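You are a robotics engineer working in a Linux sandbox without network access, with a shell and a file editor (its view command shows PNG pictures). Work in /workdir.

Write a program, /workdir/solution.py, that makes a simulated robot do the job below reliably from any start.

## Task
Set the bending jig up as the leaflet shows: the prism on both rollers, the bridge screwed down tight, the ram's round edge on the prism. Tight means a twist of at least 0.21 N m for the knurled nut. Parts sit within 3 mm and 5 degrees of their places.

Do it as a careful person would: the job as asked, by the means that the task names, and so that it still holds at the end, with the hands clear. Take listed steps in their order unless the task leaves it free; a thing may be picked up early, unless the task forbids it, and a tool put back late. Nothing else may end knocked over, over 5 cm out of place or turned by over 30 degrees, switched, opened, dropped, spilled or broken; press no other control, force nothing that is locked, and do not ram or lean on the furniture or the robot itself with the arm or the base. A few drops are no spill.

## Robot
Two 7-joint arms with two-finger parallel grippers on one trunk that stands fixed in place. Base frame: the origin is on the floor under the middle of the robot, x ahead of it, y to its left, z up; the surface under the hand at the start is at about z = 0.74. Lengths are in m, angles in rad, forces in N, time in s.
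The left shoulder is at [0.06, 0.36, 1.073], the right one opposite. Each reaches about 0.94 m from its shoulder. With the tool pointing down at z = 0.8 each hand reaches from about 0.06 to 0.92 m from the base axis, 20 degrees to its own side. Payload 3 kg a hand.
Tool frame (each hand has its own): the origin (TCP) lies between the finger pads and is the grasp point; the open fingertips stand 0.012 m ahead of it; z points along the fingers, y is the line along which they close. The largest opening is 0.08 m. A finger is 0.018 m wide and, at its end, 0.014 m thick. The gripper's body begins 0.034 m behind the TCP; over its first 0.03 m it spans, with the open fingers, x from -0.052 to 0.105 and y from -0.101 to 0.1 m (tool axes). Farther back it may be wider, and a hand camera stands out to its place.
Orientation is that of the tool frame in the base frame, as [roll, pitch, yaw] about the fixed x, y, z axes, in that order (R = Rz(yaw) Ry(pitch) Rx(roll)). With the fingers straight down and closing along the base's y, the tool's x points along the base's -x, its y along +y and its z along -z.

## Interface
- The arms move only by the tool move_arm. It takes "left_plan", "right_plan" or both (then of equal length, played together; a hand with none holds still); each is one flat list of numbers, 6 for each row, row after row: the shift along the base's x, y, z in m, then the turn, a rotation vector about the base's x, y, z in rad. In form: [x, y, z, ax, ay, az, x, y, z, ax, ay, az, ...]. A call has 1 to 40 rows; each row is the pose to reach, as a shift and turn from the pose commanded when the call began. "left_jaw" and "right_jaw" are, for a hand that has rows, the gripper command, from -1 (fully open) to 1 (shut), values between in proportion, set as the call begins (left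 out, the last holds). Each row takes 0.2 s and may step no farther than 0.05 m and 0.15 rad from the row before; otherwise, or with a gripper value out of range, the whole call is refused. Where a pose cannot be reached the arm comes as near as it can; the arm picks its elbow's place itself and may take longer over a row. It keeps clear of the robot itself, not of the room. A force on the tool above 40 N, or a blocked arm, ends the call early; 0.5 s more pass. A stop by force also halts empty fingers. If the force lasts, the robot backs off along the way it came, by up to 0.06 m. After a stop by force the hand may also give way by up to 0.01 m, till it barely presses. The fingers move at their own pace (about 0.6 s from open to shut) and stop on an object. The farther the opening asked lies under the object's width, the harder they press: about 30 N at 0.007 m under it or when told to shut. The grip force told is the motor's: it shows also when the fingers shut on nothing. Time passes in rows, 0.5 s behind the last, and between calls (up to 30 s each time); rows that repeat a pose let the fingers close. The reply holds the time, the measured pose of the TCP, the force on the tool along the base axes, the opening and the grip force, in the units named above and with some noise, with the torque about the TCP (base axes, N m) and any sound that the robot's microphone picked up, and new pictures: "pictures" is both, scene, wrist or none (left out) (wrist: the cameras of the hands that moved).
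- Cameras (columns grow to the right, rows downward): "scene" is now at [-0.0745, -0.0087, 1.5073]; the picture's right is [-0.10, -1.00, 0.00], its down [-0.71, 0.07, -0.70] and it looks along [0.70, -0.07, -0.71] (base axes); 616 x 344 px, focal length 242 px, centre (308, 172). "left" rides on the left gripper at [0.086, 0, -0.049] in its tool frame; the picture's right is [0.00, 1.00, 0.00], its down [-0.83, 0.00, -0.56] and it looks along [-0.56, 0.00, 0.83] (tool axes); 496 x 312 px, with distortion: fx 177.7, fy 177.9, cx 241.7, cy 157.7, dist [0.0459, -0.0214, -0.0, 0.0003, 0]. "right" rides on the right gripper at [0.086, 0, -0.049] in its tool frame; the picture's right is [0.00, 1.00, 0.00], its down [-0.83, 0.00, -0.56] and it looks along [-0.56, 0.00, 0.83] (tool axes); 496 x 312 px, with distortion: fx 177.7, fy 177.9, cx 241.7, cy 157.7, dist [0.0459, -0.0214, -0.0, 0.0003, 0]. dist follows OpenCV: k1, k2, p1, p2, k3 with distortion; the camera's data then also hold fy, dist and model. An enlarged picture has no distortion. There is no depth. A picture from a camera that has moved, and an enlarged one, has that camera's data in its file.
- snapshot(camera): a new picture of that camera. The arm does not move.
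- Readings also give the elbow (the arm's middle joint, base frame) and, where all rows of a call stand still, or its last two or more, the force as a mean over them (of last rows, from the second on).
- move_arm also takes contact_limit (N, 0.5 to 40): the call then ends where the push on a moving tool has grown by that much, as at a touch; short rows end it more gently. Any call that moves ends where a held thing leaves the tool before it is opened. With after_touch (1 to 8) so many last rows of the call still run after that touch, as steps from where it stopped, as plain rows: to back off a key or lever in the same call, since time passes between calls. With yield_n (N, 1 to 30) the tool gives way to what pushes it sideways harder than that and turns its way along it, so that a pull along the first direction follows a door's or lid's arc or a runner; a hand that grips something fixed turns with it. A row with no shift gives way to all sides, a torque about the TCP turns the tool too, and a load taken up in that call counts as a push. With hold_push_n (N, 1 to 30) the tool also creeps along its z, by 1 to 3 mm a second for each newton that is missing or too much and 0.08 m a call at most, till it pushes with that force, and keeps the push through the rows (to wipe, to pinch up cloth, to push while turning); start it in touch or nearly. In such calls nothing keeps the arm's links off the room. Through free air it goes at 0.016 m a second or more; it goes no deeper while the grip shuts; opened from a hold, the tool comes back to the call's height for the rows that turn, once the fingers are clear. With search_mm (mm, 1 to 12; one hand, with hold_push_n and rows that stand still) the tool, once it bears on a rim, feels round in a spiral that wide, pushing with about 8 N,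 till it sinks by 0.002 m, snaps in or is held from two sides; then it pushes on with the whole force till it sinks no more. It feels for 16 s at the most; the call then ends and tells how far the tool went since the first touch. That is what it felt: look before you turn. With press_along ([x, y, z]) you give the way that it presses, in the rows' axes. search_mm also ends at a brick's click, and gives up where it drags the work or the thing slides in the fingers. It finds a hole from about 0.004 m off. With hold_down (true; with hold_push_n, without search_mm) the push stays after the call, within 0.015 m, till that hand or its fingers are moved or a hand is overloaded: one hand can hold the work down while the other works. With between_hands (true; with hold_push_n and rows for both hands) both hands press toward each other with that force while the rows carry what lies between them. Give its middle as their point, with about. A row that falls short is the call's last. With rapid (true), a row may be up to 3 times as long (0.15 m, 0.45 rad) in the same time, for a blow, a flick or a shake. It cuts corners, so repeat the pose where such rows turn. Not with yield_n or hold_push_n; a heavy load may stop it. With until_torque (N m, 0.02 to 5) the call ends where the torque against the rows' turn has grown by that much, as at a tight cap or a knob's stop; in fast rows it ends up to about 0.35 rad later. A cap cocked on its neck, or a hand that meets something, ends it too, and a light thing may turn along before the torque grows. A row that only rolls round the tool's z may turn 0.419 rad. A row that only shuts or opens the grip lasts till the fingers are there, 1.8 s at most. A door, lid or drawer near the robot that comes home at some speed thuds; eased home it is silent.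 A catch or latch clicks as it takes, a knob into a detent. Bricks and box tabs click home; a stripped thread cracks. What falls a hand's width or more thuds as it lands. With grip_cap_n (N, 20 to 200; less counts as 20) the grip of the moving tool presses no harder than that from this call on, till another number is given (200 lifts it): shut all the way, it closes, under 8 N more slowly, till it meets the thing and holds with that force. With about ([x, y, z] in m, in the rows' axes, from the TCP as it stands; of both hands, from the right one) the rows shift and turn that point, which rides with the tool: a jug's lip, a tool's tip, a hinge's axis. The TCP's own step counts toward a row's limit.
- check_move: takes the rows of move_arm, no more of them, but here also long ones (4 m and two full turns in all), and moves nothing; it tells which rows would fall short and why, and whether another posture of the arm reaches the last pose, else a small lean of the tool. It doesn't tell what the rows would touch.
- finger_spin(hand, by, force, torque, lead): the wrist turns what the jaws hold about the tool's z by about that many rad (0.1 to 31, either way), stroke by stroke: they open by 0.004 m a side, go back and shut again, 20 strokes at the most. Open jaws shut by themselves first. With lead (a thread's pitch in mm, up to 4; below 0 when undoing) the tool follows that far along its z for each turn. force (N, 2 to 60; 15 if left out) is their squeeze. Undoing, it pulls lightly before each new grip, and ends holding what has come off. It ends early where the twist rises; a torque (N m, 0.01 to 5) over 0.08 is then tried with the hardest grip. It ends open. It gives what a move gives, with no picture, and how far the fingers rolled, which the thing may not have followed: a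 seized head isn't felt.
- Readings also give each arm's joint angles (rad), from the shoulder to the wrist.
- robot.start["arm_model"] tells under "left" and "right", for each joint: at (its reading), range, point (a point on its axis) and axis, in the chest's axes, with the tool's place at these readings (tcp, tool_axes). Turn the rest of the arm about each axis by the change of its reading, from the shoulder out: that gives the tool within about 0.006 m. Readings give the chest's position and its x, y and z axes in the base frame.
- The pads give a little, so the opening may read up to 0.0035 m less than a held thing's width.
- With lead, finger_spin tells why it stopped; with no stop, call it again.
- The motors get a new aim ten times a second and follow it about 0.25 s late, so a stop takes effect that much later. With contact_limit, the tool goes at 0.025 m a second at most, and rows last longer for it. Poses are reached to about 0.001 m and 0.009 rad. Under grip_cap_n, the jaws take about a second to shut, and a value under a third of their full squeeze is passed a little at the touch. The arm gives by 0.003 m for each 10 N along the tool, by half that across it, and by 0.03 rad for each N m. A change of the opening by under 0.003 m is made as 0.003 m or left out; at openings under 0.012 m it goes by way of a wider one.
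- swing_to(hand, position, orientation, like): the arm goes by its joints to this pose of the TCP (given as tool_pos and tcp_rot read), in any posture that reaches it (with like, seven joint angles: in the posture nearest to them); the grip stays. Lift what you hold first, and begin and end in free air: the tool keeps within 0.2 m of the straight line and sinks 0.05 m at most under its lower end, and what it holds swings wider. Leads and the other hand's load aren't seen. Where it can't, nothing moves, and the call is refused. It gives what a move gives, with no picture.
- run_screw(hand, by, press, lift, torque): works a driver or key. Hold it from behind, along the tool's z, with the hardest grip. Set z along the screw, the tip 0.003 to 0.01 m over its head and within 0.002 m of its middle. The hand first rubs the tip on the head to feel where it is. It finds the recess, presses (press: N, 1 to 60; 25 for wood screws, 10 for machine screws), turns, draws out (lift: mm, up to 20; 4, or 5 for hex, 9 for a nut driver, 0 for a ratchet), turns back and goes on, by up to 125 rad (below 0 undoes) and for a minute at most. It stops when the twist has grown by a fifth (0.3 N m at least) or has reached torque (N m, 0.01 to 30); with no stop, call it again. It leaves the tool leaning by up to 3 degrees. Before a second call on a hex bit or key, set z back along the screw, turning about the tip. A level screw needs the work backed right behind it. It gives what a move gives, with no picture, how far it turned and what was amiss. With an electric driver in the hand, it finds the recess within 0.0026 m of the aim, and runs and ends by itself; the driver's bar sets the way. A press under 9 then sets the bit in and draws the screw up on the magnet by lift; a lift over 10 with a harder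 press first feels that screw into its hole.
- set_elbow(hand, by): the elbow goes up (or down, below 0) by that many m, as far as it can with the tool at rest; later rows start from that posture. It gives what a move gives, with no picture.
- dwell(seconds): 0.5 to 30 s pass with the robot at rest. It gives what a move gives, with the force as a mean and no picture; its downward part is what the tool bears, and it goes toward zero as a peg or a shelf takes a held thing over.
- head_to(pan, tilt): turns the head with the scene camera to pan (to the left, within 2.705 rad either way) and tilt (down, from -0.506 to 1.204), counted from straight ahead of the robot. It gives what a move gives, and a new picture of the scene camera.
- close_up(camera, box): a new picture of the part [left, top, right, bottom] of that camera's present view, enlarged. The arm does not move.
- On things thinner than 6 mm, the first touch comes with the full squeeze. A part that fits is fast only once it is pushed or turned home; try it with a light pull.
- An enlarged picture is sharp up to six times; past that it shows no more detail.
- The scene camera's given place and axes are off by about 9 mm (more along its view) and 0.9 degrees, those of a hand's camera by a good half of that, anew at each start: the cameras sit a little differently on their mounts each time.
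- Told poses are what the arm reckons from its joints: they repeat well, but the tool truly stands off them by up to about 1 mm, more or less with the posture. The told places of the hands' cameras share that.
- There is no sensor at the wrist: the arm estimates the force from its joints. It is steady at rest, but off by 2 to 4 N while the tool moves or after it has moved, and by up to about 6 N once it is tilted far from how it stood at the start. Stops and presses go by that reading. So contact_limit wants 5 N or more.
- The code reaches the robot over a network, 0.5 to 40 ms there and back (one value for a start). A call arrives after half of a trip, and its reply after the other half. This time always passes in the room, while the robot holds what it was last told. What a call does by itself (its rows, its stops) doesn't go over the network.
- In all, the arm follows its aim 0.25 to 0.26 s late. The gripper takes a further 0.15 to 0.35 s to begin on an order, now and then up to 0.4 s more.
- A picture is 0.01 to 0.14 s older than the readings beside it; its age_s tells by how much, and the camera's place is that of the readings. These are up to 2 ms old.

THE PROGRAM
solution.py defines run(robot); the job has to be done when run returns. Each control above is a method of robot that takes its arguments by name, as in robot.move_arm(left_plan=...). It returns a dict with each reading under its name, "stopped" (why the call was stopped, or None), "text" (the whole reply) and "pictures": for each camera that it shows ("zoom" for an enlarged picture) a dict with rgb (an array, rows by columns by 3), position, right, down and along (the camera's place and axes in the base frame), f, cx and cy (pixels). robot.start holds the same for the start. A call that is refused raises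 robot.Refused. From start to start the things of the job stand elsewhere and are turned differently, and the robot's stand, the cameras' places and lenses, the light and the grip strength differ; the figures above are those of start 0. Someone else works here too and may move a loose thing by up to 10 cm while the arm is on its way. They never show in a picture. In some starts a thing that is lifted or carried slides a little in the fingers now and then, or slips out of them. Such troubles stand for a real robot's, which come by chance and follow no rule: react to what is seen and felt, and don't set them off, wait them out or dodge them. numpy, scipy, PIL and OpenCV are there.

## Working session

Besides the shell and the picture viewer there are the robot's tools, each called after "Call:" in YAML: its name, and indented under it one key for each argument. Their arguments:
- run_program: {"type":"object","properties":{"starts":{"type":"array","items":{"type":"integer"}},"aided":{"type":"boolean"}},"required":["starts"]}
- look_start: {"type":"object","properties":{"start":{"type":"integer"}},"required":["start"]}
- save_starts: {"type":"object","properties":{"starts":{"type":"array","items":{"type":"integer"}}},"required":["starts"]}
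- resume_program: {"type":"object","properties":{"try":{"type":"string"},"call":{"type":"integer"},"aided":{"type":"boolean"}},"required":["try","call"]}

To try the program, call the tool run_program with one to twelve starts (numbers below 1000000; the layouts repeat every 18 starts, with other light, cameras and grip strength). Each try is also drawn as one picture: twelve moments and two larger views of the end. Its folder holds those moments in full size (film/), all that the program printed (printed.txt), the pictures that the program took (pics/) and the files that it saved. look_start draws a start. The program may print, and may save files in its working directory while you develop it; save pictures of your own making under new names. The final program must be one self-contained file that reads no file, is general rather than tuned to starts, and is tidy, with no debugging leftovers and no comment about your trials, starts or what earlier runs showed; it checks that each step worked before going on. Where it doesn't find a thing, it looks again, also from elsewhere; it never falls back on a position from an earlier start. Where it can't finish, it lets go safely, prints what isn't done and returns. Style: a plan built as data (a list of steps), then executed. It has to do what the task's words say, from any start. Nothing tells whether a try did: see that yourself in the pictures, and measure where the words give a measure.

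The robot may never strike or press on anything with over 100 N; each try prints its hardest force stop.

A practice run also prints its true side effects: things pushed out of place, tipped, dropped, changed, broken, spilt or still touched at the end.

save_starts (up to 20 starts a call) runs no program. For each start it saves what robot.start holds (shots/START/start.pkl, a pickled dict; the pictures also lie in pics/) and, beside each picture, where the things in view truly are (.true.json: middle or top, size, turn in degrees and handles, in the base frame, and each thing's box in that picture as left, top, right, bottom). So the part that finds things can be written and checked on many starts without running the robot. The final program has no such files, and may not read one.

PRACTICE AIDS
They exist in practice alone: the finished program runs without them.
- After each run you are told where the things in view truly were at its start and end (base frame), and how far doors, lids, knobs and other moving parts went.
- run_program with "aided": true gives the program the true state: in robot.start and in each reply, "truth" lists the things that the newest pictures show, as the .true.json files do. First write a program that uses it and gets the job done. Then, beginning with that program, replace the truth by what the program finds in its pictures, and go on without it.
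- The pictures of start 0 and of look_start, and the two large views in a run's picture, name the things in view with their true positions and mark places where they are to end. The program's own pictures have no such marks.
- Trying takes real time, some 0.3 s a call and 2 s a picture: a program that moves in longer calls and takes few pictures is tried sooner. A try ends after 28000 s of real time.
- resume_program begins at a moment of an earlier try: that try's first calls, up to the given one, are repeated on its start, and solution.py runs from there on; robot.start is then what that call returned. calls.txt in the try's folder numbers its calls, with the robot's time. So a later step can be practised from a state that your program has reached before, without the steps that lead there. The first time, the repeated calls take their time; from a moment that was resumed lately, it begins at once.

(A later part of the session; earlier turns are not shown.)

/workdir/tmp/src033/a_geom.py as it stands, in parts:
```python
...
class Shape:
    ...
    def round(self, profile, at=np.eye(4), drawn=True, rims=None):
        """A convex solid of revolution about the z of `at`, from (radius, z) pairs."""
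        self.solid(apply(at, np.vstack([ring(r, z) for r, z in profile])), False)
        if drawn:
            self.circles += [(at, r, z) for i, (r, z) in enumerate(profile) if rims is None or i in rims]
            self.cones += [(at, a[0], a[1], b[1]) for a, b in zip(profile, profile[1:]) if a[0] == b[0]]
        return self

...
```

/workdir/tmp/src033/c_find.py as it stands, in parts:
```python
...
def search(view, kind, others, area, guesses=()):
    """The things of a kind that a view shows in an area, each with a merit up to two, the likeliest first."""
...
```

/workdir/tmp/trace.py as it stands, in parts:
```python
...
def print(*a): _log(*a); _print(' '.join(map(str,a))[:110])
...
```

```bash
cd /workdir; sed -n 60,215p runs/034_start144/trace.txt | cut -c1-230
```

```text
lay the right roller in its saddle: the roller didn't come up (stopped in row 7 (left hand): the held thing left the tool; the commanded pose is now the measured one)
  81  160 recover > 
  85  169  check_jig [0.88] jig [758.2, -9.9, 810.0] yaw -90 tilt 0 err [0.2, 0.1, 0.0] tilt 0 
 116  228  survey 
      board [673.8, 244.7, 750.0] yaw -101 tilt 0 
      holder [792.6, -299.4, 754.0] yaw 90 tilt 0 
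      prism [629.5, -340.1, 760.0] yaw 69 tilt 0 err [-0.5, -0.1, 0.0] tilt 0
      bridge [750.7, -204.7, 749.0] yaw 106 tilt 0 err [-0.3, 0.3, 0.0] tilt 0
      ram [534.1, -79.8, 749.7] yaw -69 tilt 84 err [-0.9, 1.2, -0.3] tilt 84
      nut [528.8, 81.0, 747.5] yaw 0 tilt 0 err [-1.2, -0.0, 0.5] tilt 0
      nut [815.2, 137.1, 747.5] yaw 0 tilt 0 err [0.2, 0.1, 0.5] tilt 0
      roller [637.3, 198.3, 752.8] yaw 149 tilt 0 err [1.3, 0.3, -0.2] tilt 90 (cpu 30)
 116  228 recover done (cpu 33)
 116  228 ===== lay the right roller in its saddle
 116  228 choose_grip NONE 
 116  228 study > 
 120  237  measure True [0.93] roller [635.0, 197.7, 753.0] yaw 152 tilt 0 err [-1.0, -0.3, 0.0] tilt 90 
 123  240  measure True [0.93, 0.92] roller [635.2, 197.5, 752.8] yaw 152 tilt 0 err [-0.8, -0.5, -0.2] tilt 90 
 123  240 study done 
 123  240 choose_grip NONE 
 123  240 choose_grip left [625.9, 179.8, 763.3] yaw 62 lean 0 > [448.7, 265.2, 755.5] yaw -15 lean 0 op 20 rough 
 126  247  measure True [0.93, 0.92, 0.68] roller [635.3, 197.6, 752.8] yaw 152 tilt 0 err [-0.7, -0.4, -0.2] tilt 90 
 126  247 hover True 
 129  254  measure True [0.98] roller [635.3, 197.7, 753.1] yaw 152 tilt 0 err [-0.7, -0.3, 0.1] tilt 90 
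 133  258  measure_load [1.0] [-20.4, -0.0, 15.1, 127.2, 127.4, 0.0] err [-0.9, -0.1, -0.6] tilt 90 
 133  258 take True gap 8.5 
 133  258 set_down > 
   [135 t=265] STOP stopped in row 14 (left hand): the force on the tool changed by as much as was asked; the 
 135  265  move False {'contact_limit': 8.0} rows 14 at [447.6, 265.0, 755.1] yaw -15 lean 0 short 5.1 mm 0.00 F [-0.1  0.   1.5] T [0.06 0.06 0.01] q [ 1.02  0.49 -0.57  2.57  1.07  0.29 -0.8 ] 
 138  270 set_down done 
 138  270 choose_grip left [466.2, 260.5, 755.3] yaw -15 lean 10 > [754.9, -59.4, 790.0] yaw 1 lean 14 op 30  
 141  271  measure True [0.77] roller [465.1, 255.7, 745.2] yaw 75 tilt 0 err [-1.9, -0.3, 0.2] tilt 90 
 141  271 hover True 
 144  276  measure True [0.86] roller [466.2, 255.7, 745.1] yaw 75 tilt 0 err [-0.8, -0.3, 0.1] tilt 90 
 148  281  measure_load [0.99] [0.7, 0.0, 15.1, -121.8, -122.2, 10.8] err [0.0, -1.2, 0.3] tilt 90 
 148  281 take True gap 8.8 
 151  290   relax [ 0.23  -0.283  0.023  2.758  0.016  0.492 -0.017] wanted [ 0.23 -0.28  0.02  2.76  0.01  0.49 -0.01] 
 154  295   measure_load [0.9] [1.5, 0.1, 17.0, -121.0, -121.1, 12.7] err [-0.6, -0.5, 0.6] tilt 88 
 154  295   measure_jig [0.87, 0.7] d [-0.5, 0.9, 0.8, 0.1, 0.0, -0.2] err [-0.4, -0.7, 0.8] tilt 0 tool [754.7, -59.5, 814.4] yaw 1 lean 14 
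 156  297   measure_load [0.99] [1.5, 0.1, 17.0, -120.9, -121.1, 12.6] err [-0.4, -0.7, -0.2] tilt 90 
 156  297   measure_jig [0.92, 0.63] d [-0.3, 1.1, 1.0, 0.1, 0.1, -0.2] err [-0.2, -0.9, 1.0] tilt 0 tool [755.6, -58.7, 805.6] yaw 1 lean 15 
 157  299  aim [755.6, -58.9, 792.5] yaw 1 lean 16 
   [159 t=301] STOP stopped in row 5 (left hand): the force on the tool changed by as much as was asked; the c
 159  301  move False {'contact_limit': 8.0} rows 9 at [755.6, -58.3, 800.4] yaw 1 lean 15 short 11.8 mm 0.01 F [0.5 1.2 0. ] T [-0.07  0.17 -0.1 ] q [ 0.48  1.09  0.08  1.14 -0.04  0.65  0.56] 
 163  304   measure_load [0.95] [1.2, 0.1, 17.2, -121.0, -121.1, 12.6] err [0.2, -0.3, -0.2] tilt 90 
 163  304   measure_jig [0.89, 0.71] d [-0.5, 0.9, 0.8, 0.1, 0.0, -0.2] err [-0.3, -0.7, 0.8] tilt 0 tool [755.9, -58.4, 816.7] yaw 1 lean 16 
 165  307   measure_load [0.99] [1.2, 0.1, 17.2, -121.0, -121.1, 12.6] err [0.3, -0.3, -0.2] tilt 90 
 165  307   measure_jig [0.93, 0.68] d [-0.3, 1.0, 0.7, 0.1, 0.0, -0.2] err [-0.3, -0.9, 0.7] tilt 0 tool [754.9, -59.2, 805.7] yaw 1 lean 16 
 166  310  aim [755.2, -58.9, 792.3] yaw 1 lean 16 
   [168 t=312] STOP stopped in row 7 (left hand): the force on the tool changed by as much as was asked; the c
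 168  312  move False {'contact_limit': 8.0} rows 9 at [756.6, -58.5, 799.4] yaw 1 lean 15 short 10.6 mm 0.00 F [-1.2 -0.2 -0.3] T [0.06 0.09 0.08] q [ 0.48  1.1   0.08  1.13 -0.04  0.65  0.56] 
 172  315   measure_load [0.95] [1.1, 0.1, 17.2, -121.3, -121.5, 12.0] err [-0.2, -0.3, -0.5] tilt 91 
 172  315   measure_jig [0.89, 0.73] d [-0.4, 0.8, 0.8, 0.1, 0.0, -0.2] err [-0.5, -0.8, 0.8] tilt 0 tool [755.3, -58.4, 817.4] yaw 1 lean 16 
 174  318   measure_load [0.99] [1.5, 0.1, 16.9, -121.3, -121.4, 12.0] err [-0.6, -1.0, 0.6] tilt 90 
 174  318   measure_jig [0.93, 0.7] d [-0.2, 1.0, 1.0, 0.1, 0.1, -0.2] err [-0.3, -1.0, 1.0] tilt 0 tool [754.5, -58.9, 805.3] yaw 1 lean 15 
 176  320   measure_load [0.99] [1.6, 0.1, 16.8, -121.2, -121.5, 12.0] err [-0.6, -0.6, 0.5] tilt 90 
 176  320   measure_jig [0.92, 0.72] d [-0.5, 1.1, 0.8, 0.1, 0.1, -0.2] err [-0.2, -0.7, 0.8] tilt 0 tool [755.8, -58.7, 805.2] yaw 1 lean 15 
 177  323  aim [755.9, -58.7, 792.1] yaw 1 lean 15 
   [179 t=326] STOP stopped in row 8 (left hand): the force on the tool changed by as much as was asked; the c
 179  326  move False {'contact_limit': 8.0} rows 9 at [755.6, -58.8, 798.5] yaw 1 lean 15 short 10.1 mm 0.01 F [-0.8  1.1  1.8] T [ 0.    0.11 -0.03] q [ 0.48  1.1   0.08  1.11 -0.04  0.67  0.55] 
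 183  329   measure_load [0.96] [1.3, 0.1, 17.1, -121.4, -121.2, 12.2] err [0.3, -0.7, 0.5] tilt 90 
 183  329   measure_jig [0.88, 0.71] d [-0.3, 1.1, 0.9, 0.0, 0.0, -0.2] err [-0.2, -0.9, 0.9] tilt 0 tool [756.2, -58.7, 816.3] yaw 1 lean 15 
 185  332   measure_load [0.99] [1.7, 0.1, 16.8, -121.4, -121.1, 12.3] err [-1.4, -0.7, 0.3] tilt 90 
 185  332   measure_jig [0.93, 0.7] d [-0.4, 1.0, 1.2, 0.1, 0.1, -0.2] err [-0.3, -0.8, 1.2] tilt 0 tool [755.0, -58.7, 805.9] yaw 1 lean 15 
 186  334  aim [755.9, -58.9, 792.6] yaw 1 lean 15 
   [188 t=337] STOP stopped in row 7 (left hand): the force on the tool changed by as much as was asked; the c
 188  337  move False {'contact_limit': 8.0} rows 9 at [756.0, -57.7, 797.8] yaw 0 lean 15 short 8.8 mm 0.01 F [1.2 2.  1.5] T [-0.05  0.3  -0.17] q [ 0.48  1.1   0.08  1.12 -0.03  0.67  0.54] 
 192  340   measure_load [0.93] [1.3, 0.1, 17.1, -121.4, -121.1, 12.3] err [-0.5, -0.5, -0.2] tilt 90 
 192  340   measure_jig [0.87, 0.71] d [-0.4, 1.0, 0.8, 0.1, 0.0, -0.2] err [-0.3, -0.9, 0.8] tilt 0 tool [756.3, -58.5, 817.7] yaw 1 lean 15 
 194  343   measure_load [0.99] [1.6, 0.1, 16.8, -121.2, -121.2, 12.3] err [-0.2, -0.3, 0.1] tilt 90 
 194  343   measure_jig [0.95, 0.7] d [-0.5, 1.0, 1.1, 0.1, 0.1, -0.2] err [-0.3, -0.8, 1.1] tilt 0 tool [755.0, -58.3, 805.8] yaw 1 lean 15 
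 195  346  aim [755.8, -58.7, 792.5] yaw 1 lean 15 
   [197 t=348] STOP stopped in row 7 (left hand): the force on the tool changed by as much as was asked; the c
 197  348  move False {'contact_limit': 8.0} rows 9 at [756.2, -60.5, 797.9] yaw 1 lean 15 short 9.7 mm 0.01 F [ 0.4  0.1 -1.7] T [-0.08  0.11  0.01] q [ 0.48  1.11  0.08  1.1  -0.03  0.68  0.55] 
lay the right roller in its saddle: the roller doesn't go in
 198  350 recover > 
 199  352  set_down > 
   [201 t=359] STOP stopped in row 14 (left hand): the force on the tool changed by as much as was asked; the 
 201  359   move False {'contact_limit': 8.0} rows 14 at [487.8, -278.9, 757.7] yaw -60 lean 12 short 5.9 mm 0.00 F [-0.3 -1.1 -0.2] T [ 0.1  -0.03  0.01] q [ 0.8   1.06  0.23  1.32 -0.31  0.59  0.09] 
 204  364  set_down done 
 208  376  check_jig [0.9] jig [758.2, -9.9, 810.0] yaw -90 tilt 0 err [0.2, 0.1, 0.0] tilt 0 
 242  426  survey 
      board [673.7, 244.8, 750.0] yaw -101 tilt 0 
      holder [796.0, -302.5, 754.0] yaw 90 tilt 0 
      prism [629.0, -340.0, 760.0] yaw 69 tilt 0 err [-1.0, -0.0, 0.0] tilt 0
      bridge [750.9, -204.7, 749.0] yaw 106 tilt 0 err [-0.1, 0.3, 0.0] tilt 0
      ram [533.9, -80.1, 749.7] yaw -69 tilt 84 err [-1.1, 0.9, -0.3] tilt 84
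      nut [528.7, 80.9, 747.5] yaw 0 tilt 0 err [-1.3, -0.1, 0.5] tilt 0
      nut [815.0, 137.0, 747.5] yaw 0 tilt 0 err [0.0, -0.0, 0.5] tilt 0
      roller [488.6, -278.7, 745.0] yaw 30 tilt 0 err [-1.4, 1.3, 0.0] tilt 90 (cpu 21)
 242  426 recover done (cpu 24)
 242  426 ===== lay the right roller in its saddle
 242  426 choose_grip right [488.6, -278.7, 753.5] yaw -60 lean 0 > [758.1, -59.9, 788.3] yaw -0 lean 0 op 30  
 245  431  measure True [0.69] roller [489.8, -279.8, 745.1] yaw 30 tilt 0 err [-0.2, 0.2, 0.1] tilt 90 
 245  431 hover True 
 248  436  measure True [0.97] roller [490.1, -279.7, 745.7] yaw 30 tilt 0 err [0.1, 0.3, 0.7] tilt 90 
 252  440  measure_load [0.95] [-0.2, -0.0, 13.1, -127.1, -127.2, 0.2] err [0.6, -0.1, 0.1] tilt 90 
 252  440 take True gap 8.8 
 255  444   measure_load [0.99] [0.2, -0.0, 12.8, -127.0, -127.2, 0.4] err [1.0, 0.5, 1.1] tilt 90 
 255  444   measure_jig [0.92, 0.79] d [0.1, 0.9, 1.8, -0.0, 0.1, 0.0] err [1.2, -0.0, 1.8] tilt 0 tool [757.2, -59.5, 812.9] yaw -0 lean 0 
 257  446   measure_load [0.98] [0.3, 0.0, 12.7, -126.9, -127.2, 0.5] err [0.1, -0.2, 1.1] tilt 90 
 257  446   measure_jig [0.93, 0.8] d [-0.1, 0.9, 1.8, 0.0, 0.1, 0.1] err [1.1, 0.0, 1.8] tilt 0 tool [759.4, -60.2, 802.8] yaw 0 lean 0 
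 258  448  aim [759.3, -59.9, 789.2] yaw 0 lean 0 
   [260 t=451] STOP stopped in row 9 (right hand): the force on the tool changed by as much as was asked; the 
 260  451  move False {'contact_limit': 8.0} rows 9 at [759.6, -60.0, 789.2] yaw 0 lean 0 short 4.4 mm 0.01 F [ 1.8 -0.2  1.2] T [-0.03  0.25  0.04] q [ 0.43  1.04 -0.04  1.17  0.04  0.92  0.38] 
 260  451 insert [759.6, -60.0, 789.2] yaw 0 lean 0 F [ 1.8 -0.2  1.2] 
 265  456  measure_jig [0.82, 0.94] d [0.0, 0.3, 1.7, -0.0, 0.1, 0.1] err [0.6, -0.0, 1.7] tilt 0 tool [758.7, -59.7, 839.2] yaw 0 lean 0 
 265  456  misfit 1.2 mm 2.0 deg [-0.4  0.1  1.1] sup [0.97, 0.93] 
 265  456 inspect True  
 265  456 ===== lay the left roller in its saddle
lay the left roller in its saddle: no roller is in sight
 265  456 recover > 
 269  467  check_jig [0.88] jig [758.5, -9.9, 810.0] yaw -90 tilt 0 err [0.5, 0.1, 0.0] tilt 0 
 298  525  survey 
      board [673.8, 245.6, 750.0] yaw -101 tilt 0 
      holder [792.6, -299.2, 754.0] yaw 90 tilt 0 
      prism [629.5, -340.0, 760.0] yaw 69 tilt 0 err [-0.5, -0.0, 0.0] tilt 0
      bridge [750.9, -204.7, 749.0] yaw 106 tilt 0 err [-0.1, 0.3, 0.0] tilt 0
      ram [533.6, -80.2, 749.7] yaw -70 tilt 84 err [-1.4, 0.8, -0.3] tilt 84
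      nut [528.7, 81.1, 747.5] yaw 0 tilt 0 err [-1.3, 0.1, 0.5] tilt 0
      nut [815.0, 137.2, 747.5] yaw 0 tilt 0 err [0.0, 0.2, 0.5] tilt 0
      roller [808.8, -42.9, 745.0] yaw 97 tilt 0 err [29.8, 2.1, -18.0] tilt 90 (cpu 27)
 298  525 recover done (cpu 31)
 298  525 ===== lay the left roller in its saddle
 298  525 choose_grip NONE 
 298  525 study > 
 301  529  measure True [0.86] roller [781.5, -45.3, 759.8] yaw 101 tilt 2 err [2.5, -0.3, -3.2] tilt 90 
 301  529 study done 
 301  529 choose_grip NONE 
 301  529 choose_grip NONE (cpu 8)
 301  529 choose_push NONE 
 301  529  choose_push NONE 
 301  529  choose_push NONE 
 301  529  choose_push NONE 
 301  529  choose_push NONE 
 301  529 nudge False 
lay the left roller in its saddle: the roller can't be taken where it lies
 301  529 recover > 
 304  545  check_jig [0.86] jig [758.5, -9.9, 810.0] yaw -90 tilt 0 err [0.5, 0.1, 0.0] tilt 0 
 309  545  survey 
      board [673.8, 245.6, 750.0] yaw -101 tilt 0 
      holder [792.6, -299.1, 754.0] yaw 90 tilt 0 
      prism [629.5, -340.1, 760.0] yaw 69 tilt 0 err [-0.5, -0.1, 0.0] tilt 0
      bridge [750.9, -204.6, 749.0] yaw 106 tilt 0 err [-0.1, 0.4, 0.0] tilt 0
      ram [533.9, -80.1, 749.7] yaw -69 tilt 84 err [-1.1, 0.9, -0.3] tilt 84
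      nut [529.2, 81.0, 747.5] yaw 0 tilt 0 err [-0.8, -0.0, 0.5] tilt 0
      nut [815.0, 137.0, 747.5] yaw 0 tilt 0 err [0.0, -0.0, 0.5] tilt 0
      roller [781.5, -45.5, 759.8] yaw 101 tilt 2 err [2.5, -0.5, -3.2] tilt 90 (cpu 18)
 309  545 recover done (cpu 21)
 309  545 ===== lay the left roller in its saddle
 309  545 choose_grip NONE 
 309  545 study > 
 309  545 study done 
 309  545 choose_grip NONE 
 309  545 choose_push NONE 
 309  545  choose_push NONE 
```

```bash
cd /workdir; sed -n 1,60p runs/034_start144/trace.txt | cut -c1-230; ls runs/034_start144 runs/034_start144/pics | head -80; cat tmp/pv.py
```

```text
   0    0 ===== find the things
   3    5 survey 
      jig [711.3, -5.9, 810.0] yaw 89 tilt 0 err [-46.7, 4.1, 0.0] tilt 0
      leaflet [943.4, 21.6, 872.5] yaw 78 tilt 0  
   9   18 calibrate [0.76 0.73 0.79] mount [0.6, -1.9, 4.1, -0.0, 0.0, 0.3] jig jig [756.8, -11.2, 810.0] yaw -90 tilt 0 err [-1.2, -1.2, 0.0] tilt 0 
  16   38 calibrate [0.83 0.76 0.84] mount [3.3, 3.8, -10.9, 0.9, 0.2, -0.2] jig jig [758.2, -9.9, 810.0] yaw -90 tilt 0 err [0.2, 0.1, 0.0] tilt 0 
  18   46 calibrate [0.84] mount [0.6, -4.9, -2.1, 1.4, 0.1, 0.2] jig jig [758.2, -9.9, 810.0] yaw -90 tilt 0 err [0.2, 0.1, 0.0] tilt 0 
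  24   46 survey 
      leaflet [999.3, 13.4, 872.5] yaw 77 tilt 0 
      board [673.8, 245.1, 750.0] yaw -101 tilt 0 
      holder [792.6, -299.2, 754.0] yaw 90 tilt 0 
      prism [629.6, -340.0, 760.0] yaw 69 tilt 0 err [-0.4, -0.0, 0.0] tilt 0
      bridge [750.9, -204.6, 749.0] yaw 106 tilt 0 err [-0.1, 0.4, 0.0] tilt 0
      ram [533.8, -80.2, 749.7] yaw -69 tilt 84 err [-1.2, 0.8, -0.3] tilt 84
      nut [528.9, 81.1, 747.5] yaw 0 tilt 0 err [-1.1, 0.1, 0.5] tilt 0
      nut [815.1, 137.2, 747.5] yaw 0 tilt 0 err [0.1, 0.2, 0.5] tilt 0
      roller [645.7, 282.4, 760.8] yaw 80 tilt 0 err [-0.3, 0.4, -0.2] tilt 90
      roller [633.6, 222.0, 760.8] yaw 80 tilt 0 err [-1.4, -0.0, -0.2] tilt 90 (cpu 17)
  24   46 ===== bring the parts within reach
  24   46 choose_grip left [645.2, 281.7, 769.3] yaw -10 lean 5 > [757.4, -58.4, 788.1] yaw 0 lean 11 op 30  
  24   46 choose_grip left [633.1, 221.2, 769.3] yaw -11 lean 5 > [757.4, -58.4, 788.1] yaw 0 lean 11 op 30  
  24   46 choose_grip left [646.0, 281.5, 769.3] yaw -10 lean 0 > [758.4, 40.1, 788.3] yaw -0 lean 0 op 30  
  24   46 choose_grip left [633.8, 221.0, 769.3] yaw -11 lean 0 > [758.4, 40.1, 788.3] yaw -0 lean 0 op 30  
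  24   46 choose_grip right [617.7, -369.0, 768.0] yaw 69 lean 0 > [758.2, -40.9, 812.5] yaw 90 lean 0 op 60  
  24   46 choose_grip right [750.0, -205.2, 756.0] yaw 16 lean 0 > [758.2, -9.9, 860.3] yaw -0 lean 0 op 52  
  24   46 choose_grip left [527.9, 81.4, 756.9] yaw -30 lean 10 > [805.2, -9.4, 887.4] yaw -30 lean 10 op 48  
  24   46 choose_grip left [814.1, 136.5, 754.9] yaw 0 lean 10 > [805.5, -9.6, 885.4] yaw -30 lean 10 op 48  
  24   46 choose_grip left [529.0, 80.8, 755.0] yaw -30 lean 0 > [710.2, -9.8, 885.5] yaw -30 lean 0 op 48  
  24   46 choose_grip left [815.0, 136.5, 755.0] yaw 0 lean 0 > [710.2, -9.8, 885.5] yaw -30 lean 0 op 48  
  24   46 choose_grip right [541.7, -101.2, 755.3] yaw 109 lean 1 > [758.2, -13.4, 889.1] yaw -90 lean 85 op 64  
  24   46 ===== lay the right roller in its saddle
  24   46 choose_grip left [645.2, 281.7, 769.3] yaw -10 lean 5 > [757.4, -58.4, 788.1] yaw 0 lean 11 op 30  
  27   74  measure True [0.95] roller [645.8, 281.2, 761.0] yaw 79 tilt 0 err [-0.2, -0.8, -0.0] tilt 90 
  27   74 hover True 
  30   79  measure True [0.95, 0.98] roller [645.7, 281.3, 761.2] yaw 79 tilt 0 err [-0.3, -0.7, 0.2] tilt 90 
  34   83  measure_load [0.96] [-0.1, 0.0, 13.5, -124.9, -125.2, 4.8] err [-0.5, -0.8, 0.2] tilt 90 
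  34   83 take True gap 8.8 
   [35 t=87] STOP stopped in row 13 (left hand): the held thing left the tool; the commanded pose is now the
  35   87   move False {} rows 20 at [754.7, -58.8, 937.2] yaw 0 lean 11 short 124.1 mm 0.00 F [-1.8  1.6 -1. ] T [-0.15 -0.16  0.  ] q [ 0.56  0.95 -0.07  0.98  0.19  1.06  0.45] 
lay the right roller in its saddle: the left arm stopped on its way (stopped in row 13 (left hand): the held thing left the tool; the commanded pose is now the measured one)
  35   87 recover > 
  39   94  check_jig [0.89] jig [758.2, -9.9, 810.0] yaw -90 tilt 0 err [0.2, 0.1, 0.0] tilt 0 
  71  143  survey 
      board [673.9, 245.1, 750.0] yaw -101 tilt 0 
      holder [792.7, -299.3, 754.0] yaw 90 tilt 0 
      prism [629.5, -340.0, 760.0] yaw 69 tilt 0 err [-0.5, -0.0, 0.0] tilt 0
      bridge [750.9, -204.6, 749.0] yaw 106 tilt 0 err [-0.1, 0.4, 0.0] tilt 0
      ram [533.6, -80.1, 749.7] yaw -69 tilt 84 err [-1.4, 0.9, -0.3] tilt 84
      nut [528.7, 81.1, 747.5] yaw 0 tilt 0 err [-1.3, 0.1, 0.5] tilt 0
      nut [815.0, 137.0, 747.5] yaw 0 tilt 0 err [-0.0, -0.0, 0.5] tilt 0
      roller [633.8, 221.8, 760.8] yaw 80 tilt 0 err [-1.2, -0.2, -0.2] tilt 90 (cpu 19)
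  71  143 recover done (cpu 23)
  71  143 ===== lay the right roller in its saddle
  71  143 choose_grip left [633.0, 222.0, 769.3] yaw -10 lean 5 > [757.4, -58.4, 788.1] yaw 0 lean 11 op 30  
  75  152  measure True [0.92] roller [634.2, 220.7, 760.9] yaw 79 tilt 0 err [-0.8, -1.3, -0.1] tilt 90 
  75  152 hover True 
  78  156  measure True [0.92, 1.0] roller [634.1, 220.7, 761.1] yaw 79 tilt 0 err [-0.9, -1.3, 0.1] tilt 90 
   [81 t=160] STOP stopped in row 7 (left hand): the held thing left the tool; the commanded pose is now the 
  81  160  move False {} rows 7 at [633.1, 220.7, 830.3] yaw -11 lean 5 short 9.1 mm 0.00 F [ 0.   0.1 -0.5] T [ 0.08  0.04 -0.09] q [ 0.6   0.5  -0.35  2.12  0.34  0.48 -0.19] 
lay the right roller in its saddle: the roller didn't come up (stopped in row 7 (left hand): the held thing left the tool; the commanded pose is now the measured one)
runs/034_start144:
calls.txt
film
film.png
pics
pics.pkl
printed.txt
solution.py
start.pkl
state_000.pkl
state_024.pkl
state_071.pkl
state_116.pkl
state_242.pkl
state_265.pkl
state_298.pkl
state_309.pkl
state_317.pkl
state_325.pkl
state_331.pkl
state_337.pkl
state_369.pkl
trace.txt

runs/034_start144/pics:
000_left.json
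000_left.png
000_right.json
000_right.png
000_scene.json
000_scene.png
004_zoom.json
004_zoom.png
007_left.json
007_left.png
009_left.json
009_left.png
012_left.json
012_left.png
016_right.json
016_right.png
019_right.json
019_right.png
021_right.json
021_right.png
024_zoom.json
024_zoom.png
025_zoom.json
025_zoom.png
026_zoom.json
026_zoom.png
027_zoom.json
027_zoom.png
029_zoom.json
029_zoom.png
030_zoom.json
030_zoom.png
032_zoom.json
032_zoom.png
035_left.json
035_left.png
036_zoom.json
036_zoom.png
039_zoom.json
039_zoom.png
044_zoom.json
044_zoom.png
051_zoom.json
051_zoom.png
052_zoom.json
052_zoom.png
053_zoom.json
053_zoom.png
055_zoom.json
055_zoom.png
056_zoom.json
056_zoom.png
058_zoom.json
058_zoom.png
059_scene.json
# pv.py RUN n1 n2 ... : montage of program pictures by call number
from data import *
d=(glob.glob('/workdir/runs/'+sys.argv[1])+glob.glob('/workdir/runs/'+sys.argv[1]+'*'))[0]; L=pictures(d)
ims=[]
for n in map(int,sys.argv[2:]):
    n=max(k for k in L if k<=n); im=np.ascontiguousarray(L[n]['pic']['rgb']); im=cv2.resize(im,(744,468),interpolation=cv2.INTER_AREA if im.shape[1]>744 else cv2.INTER_CUBIC)
    cv2.putText(im,'%d %s %s'%(n,L[n]['cam'],L[n]['tag']),(5,20),0,0.6,(255,0,0),2); ims.append(im)
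if len(ims)%2 and len(ims)>1: ims.append(ims[0]*0)
cv2.imwrite('/workdir/tmp/m.png',(np.vstack([np.hstack(ims[i:i+2]) for i in range(0,len(ims),2)]))[:,:,::-1])
```

```bash
cd /workdir/tmp; OMP_NUM_THREADS=1 python3 pv.py 034_start144 153 154 264 265 300 301
```

```text
(no output)
```

View /workdir/tmp/m.png

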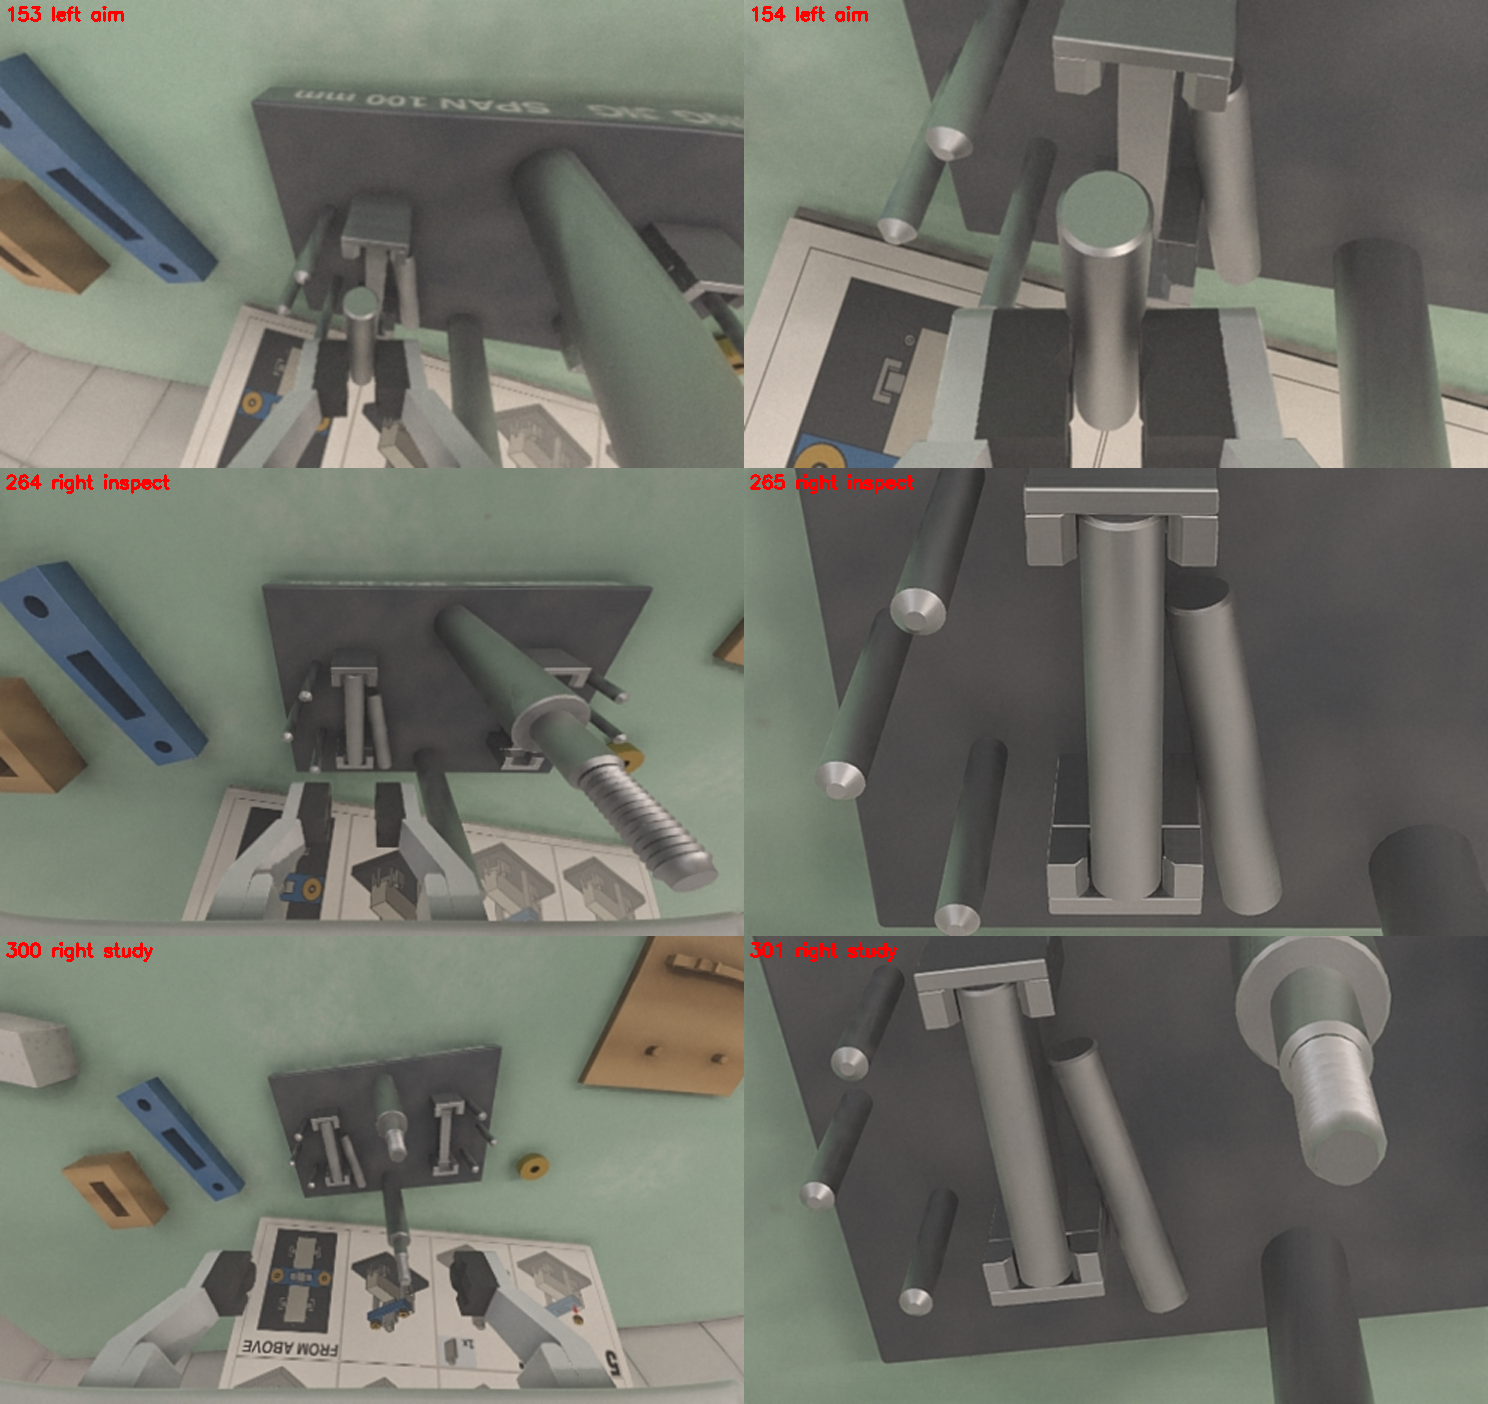

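```bash
cd /workdir; python3 - <<'E'
import glob,re
for f in sorted(glob.glob('runs/*/trace.txt')):
    L=open(f).read().split('\n'); step='';jig=None;tk=None
    for i,l in enumerate(L):
        if '=====' in l: step=l.split('===== ')[1]
        m=re.search(r'jig jig \[([-\d.]+), ([-\d.]+)',l)
        if m: jig=tuple(map(float,m.groups()))
        m=re.match(r'\s*(\d+)\s+(\d+)\s+take True',l)
        if m: tk=int(m.group(2))
        if 'STOP' in l and 'left the tool' in l:
            m=re.search(r'rows (\d+) at \[([-\d.]+), ([-\d.]+), ([-\d.]+)\]',L[i+1]); r=re.search(r't=(\d+).*row (\d+)',l)
            if m and jig: print(f[5:-10],step[:22].ljust(22),'t',r.group(1),'since take',tk and int(r.group(1))-tk,'row',r.group(2),'/',m.group(1),'rel jig',round(float(m.group(2))-jig[0]),round(float(m.group(3))-jig[1]),'z',round(float(m.group(4))-740))
E
```

```text
020_start12 stand the ram on the p t 633 since take 152 row 7 / 8 rel jig 118 -361 z 73
020_start20 set a nut on the near  t 411 since take 167 row 5 / 7 rel jig -4 287 z 70
021_start36 set the bridge on the  t 198 since take 29 row 5 / 8 rel jig -6 -195 z 54
021_start42 lay the prism on the r t 162 since take 36 row 4 / 7 rel jig -142 39 z 67
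021_start42 set a nut on the far p t 318 since take 46 row 5 / 7 rel jig -273 214 z 61
021_start48 lay the right roller i t 115 since take None row 5 / 7 rel jig -129 244 z 75
021_start48 set the bridge on the  t 262 since take 35 row 7 / 8 rel jig -13 -180 z 74
021_start5 lay the right roller i t 140 since take 2 row 4 / 13 rel jig 9 115 z 150
021_start5 set a nut on the near  t 797 since take 303 row 5 / 8 rel jig -238 94 z 51
021_start50 set the bridge on the  t 252 since take 2 row 4 / 13 rel jig -223 -272 z 172
022_start48 lay the left roller in t 158 since take 31 row 6 / 8 rel jig -139 183 z 80
022_start5 set a nut on the far p t 356 since take 66 row 4 / 7 rel jig -170 230 z 56
022_start50 lay the right roller i t 127 since take 30 row 6 / 8 rel jig 24 278 z 81
022_start50 lay the prism on the r t 232 since take 30 row 5 / 8 rel jig -219 -108 z 69
022_start57 lay the right roller i t 89 since take None row 8 / 8 rel jig -133 292 z 99
022_start57 set a nut on the far p t 322 since take 44 row 6 / 8 rel jig -69 294 z 67
022_start63 lay the prism on the r t 149 since take 2 row 3 / 15 rel jig -82 -208 z 194
022_start63 set a nut on the far p t 280 since take 52 row 8 / 8 rel jig -100 324 z 85
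022_start64 stand the ram on the p t 644 since take 144 row 6 / 8 rel jig 8 -382 z 63
022_start64 stand the ram on the p t 677 since take 2 row 3 / 19 rel jig 6 -382 z 196
023_start11 lay the left roller in t 247 since take 60 row 7 / 7 rel jig 140 234 z 93
023_start5 lay the right roller i t 92 since take None row 8 / 8 rel jig 12 175 z 100
023_start5 lay the right roller i t 144 since take 6 row 5 / 14 rel jig 130 197 z 71
023_start5 lay the right roller i t 208 since take 5 row 19 / 28 rel jig -108 292 z 87
023_start5 lay the left roller in t 472 since take 52 row 6 / 7 rel jig -6 203 z 80
023_start7 lay the right roller i t 177 since take 90 row 7 / 8 rel jig 29 234 z 90
026_start16 set the bridge on the  t 525 since take 47 row 6 / 7 rel jig -132 -91 z 67
026_start16 set a nut on the far p t 662 since take 53 row 6 / 7 rel jig -33 234 z 82
026_start16 set a nut on the near  t 889 since take 39 row 6 / 8 rel jig 178 276 z 70
026_start16 stand the ram on the p t 1132 since take 38 row 8 / 8 rel jig -46 -177 z 85
026_start16 stand the ram on the p t 1378 since take 1 row 3 / 3 rel jig -150 -241 z 65
026_start16 stand the ram on the p t 1451 since take 33 row 8 / 8 rel jig -152 -240 z 82
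026_start20 lay the right roller i t 136 since take None row 7 / 7 rel jig -70 255 z 94
026_start20 stand the ram on the p t 1296 since take 4 row 10 / 14 rel jig -139 -242 z 31
026_start20 stand the ram on the p t 2114 since take 31 row 8 / 8 rel jig -141 -242 z 82
026_start21 lay the left roller in t 260 since take 46 row 5 / 8 rel jig -90 188 z 62
026_start21 lay the prism on the r t 439 since take 48 row 5 / 5 rel jig -205 -169 z 77
026_start22 lay the right roller i t 199 since take 46 row 7 / 7 rel jig -150 211 z 100
026_start22 stand the ram on the p t 1344 since take 31 row 5 / 8 rel jig -242 -218 z 51
026_start22 stand the ram on the p t 1511 since take 32 row 8 / 8 rel jig -241 -221 z 86
026_start22 stand the ram on the p t 2019 since take 1 row 4 / 4 rel jig -221 -260 z 65
026_start23 lay the prism on the r t 432 since take 2 row 4 / 4 rel jig -71 -179 z 201
026_start23 set a nut on the near  t 886 since take 54 row 7 / 8 rel jig -213 215 z 75
026_start23 stand the ram on the p t 1585 since take 33 row 6 / 7 rel jig -213 -108 z 72
026_start23 stand the ram on the p t 2379 since take 49 row 8 / 8 rel jig -207 -105 z 86
034_start144 lay the right roller i t 87 since take 4 row 13 / 20 rel jig -4 -49 z 197
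034_start144 lay the right roller i t 160 since take 77 row 7 / 7 rel jig -125 231 z 90
```

```bash
cd /workdir; grep -n "screw the far" runs/034_start149/trace.txt; awk '/===== screw the far/{c++} c>=1' runs/034_start149/trace.txt | head -60 | cut -c1-200
```

```text
147: 178  309 ===== screw the far nut tight
226:screw the far nut tight: the nut doesn't come down tight
235: 463  759 ===== screw the far nut tight
310:screw the far nut tight: the nut doesn't come down tight
319: 753 1242 ===== screw the far nut tight
 178  309 ===== screw the far nut tight
 178  309 choose_stance left [-30.  20.] 
 181  312 measure_jig [0.8, 0.98] d [-0.2, 0.1, 0.2, -0.3, -0.1, -0.3] err [-0.1, 0.0, 0.2] tilt 0 tool [803.8, -9.8, 913.5] yaw -30 lean 20 
 185  320 follow_nut gap 38.1 [0.98] h 8.0 d [-0.8  1. ] 
 190  327 stroke turn 2.0 met None grip 28.8 
 192  330 follow_nut gap 38.1 [0.99] h 8.5 d [-0.6  1. ] 
 197  339 stroke turn 2.0 met None grip 29.0 
 199  343 follow_nut gap 38.4 [0.99] h 7.3 d [-0.5  1.1] 
 204  350 stroke turn 2.0 met None grip 28.8 
 206  354 follow_nut gap 38.4 [0.99] h 6.4 d [-0.7  0.7] 
 211  361 stroke turn 2.0 met None grip 29.0 
 213  365 follow_nut gap 38.1 [0.99] h 6.9 d [-0.8  0.4] 
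 218  372 stroke turn 2.0 met None grip 28.9 
 220  376 follow_nut gap 37.8 [0.99] h 6.5 d [-0.8  1.7] 
 225  384 stroke turn 2.0 met None grip 29.0 
 227  387 follow_nut gap 37.8 [0.99] h 6.4 d [-0.8  0.8] 
 232  394 stroke turn 2.0 met None grip 29.4 
 234  398 follow_nut gap 37.8 [0.99] h 4.9 d [-0.8  0.7] 
 239  405 stroke turn 2.0 met None grip 29.0 
 241  408 follow_nut gap 37.8 [1.0] h 5.1 d [-0.5  1. ] 
 247  418 stroke turn 2.0 met 1.8 grip 28.9 
 249  421 follow_nut gap 37.8 [0.99] h 4.6 d [-0.6  0.9] 
 254  429 stroke turn 2.0 met None grip 29.2 
 256  432 follow_nut gap 38.1 [1.0] h 4.0 d [-0.8  1.1] 
 261  439 stroke turn 2.0 met None grip 28.9 
 263  443 follow_nut gap 38.1 [0.99] h 4.1 d [-1.2  0.9] 
 268  450 stroke turn 2.0 met None grip 28.9 
 270  454 follow_nut gap 38.4 [1.0] h 4.2 d [-0.1  0.9] 
 275  462 stroke turn 2.0 met None grip 28.9 
 277  465 follow_nut gap 38.4 [1.0] h 3.4 d [-0.1  0.8] 
 282  472 stroke turn 2.0 met None grip 28.9 
 284  476 follow_nut gap 38.1 [1.0] h 3.2 d [-0.6  1. ] 
 289  483 stroke turn 2.0 met None grip 29.2 
 291  487 follow_nut gap 37.8 [0.99] h 2.2 d [-0.6  1.3] 
 296  494 stroke turn 2.0 met None grip 29.2 
 298  498 follow_nut gap 37.8 [0.99] h 1.8 d [-0.9  0.8] 
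 303  505 stroke turn 2.0 met None grip 28.9 
 305  509 follow_nut gap 37.8 [0.99] h 1.3 d [-0.2  1.2] 
 310  517 stroke turn 2.0 met None grip 29.0 
 312  520 follow_nut gap 37.8 [0.99] h 1.1 d [-0.1  2. ] 
 317  528 stroke turn 2.0 met None grip 28.9 
 319  531 follow_nut gap 38.4 [0.99] h 1.1 d [-0.3  1. ] 
 324  540 stroke turn 2.0 met None grip 28.8 
 326  543 follow_nut gap 38.1 [0.99] h 0.7 d [-0.2  1.3] 
 332  552 stroke turn 2.0 met 1.9 grip 29.0 
 334  555 follow_nut gap 38.1 [1.0] h 0.3 d [-0.5  2.5] 
 340  563 stroke turn 1.5 met 0.3 grip 29.3 
 342  566 follow_nut gap 38.1 [0.99] h 0.6 d [0.1 1.2] 
 348  575 stroke turn 2.0 met 0.8 grip 28.8 
 350  578 follow_nut gap 38.1 [0.98] h 1.3 d [0.  1.3] 
 355  586 stroke turn 2.0 met None grip 29.0 
 357  590 follow_nut gap 38.1 [0.99] h 1.0 d [-0.2  1. ] 
 362  598 stroke turn 2.0 met None grip 29.2 
 364  602 follow_nut gap 38.1 [0.99] h 1.1 d [-0.3  0.8] 
 369  610 stroke turn 2.0 met None grip 29.0 
 371  613 follow_nut gap 38.1 [0.98] h 1.6 d [-0.2  1.2] 
 377  621 stroke turn 1.6 met 0.4 grip 29.2 
 379  624 follow_nut gap 38.4 [0.98] h 0.8 d [-0.8  1. ] 
 384  633 stroke turn 2.0 met None grip 28.9 
 386  637 follow_nut gap 38.1 [0.99] h 1.5 d [0.2 0.5] 
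```

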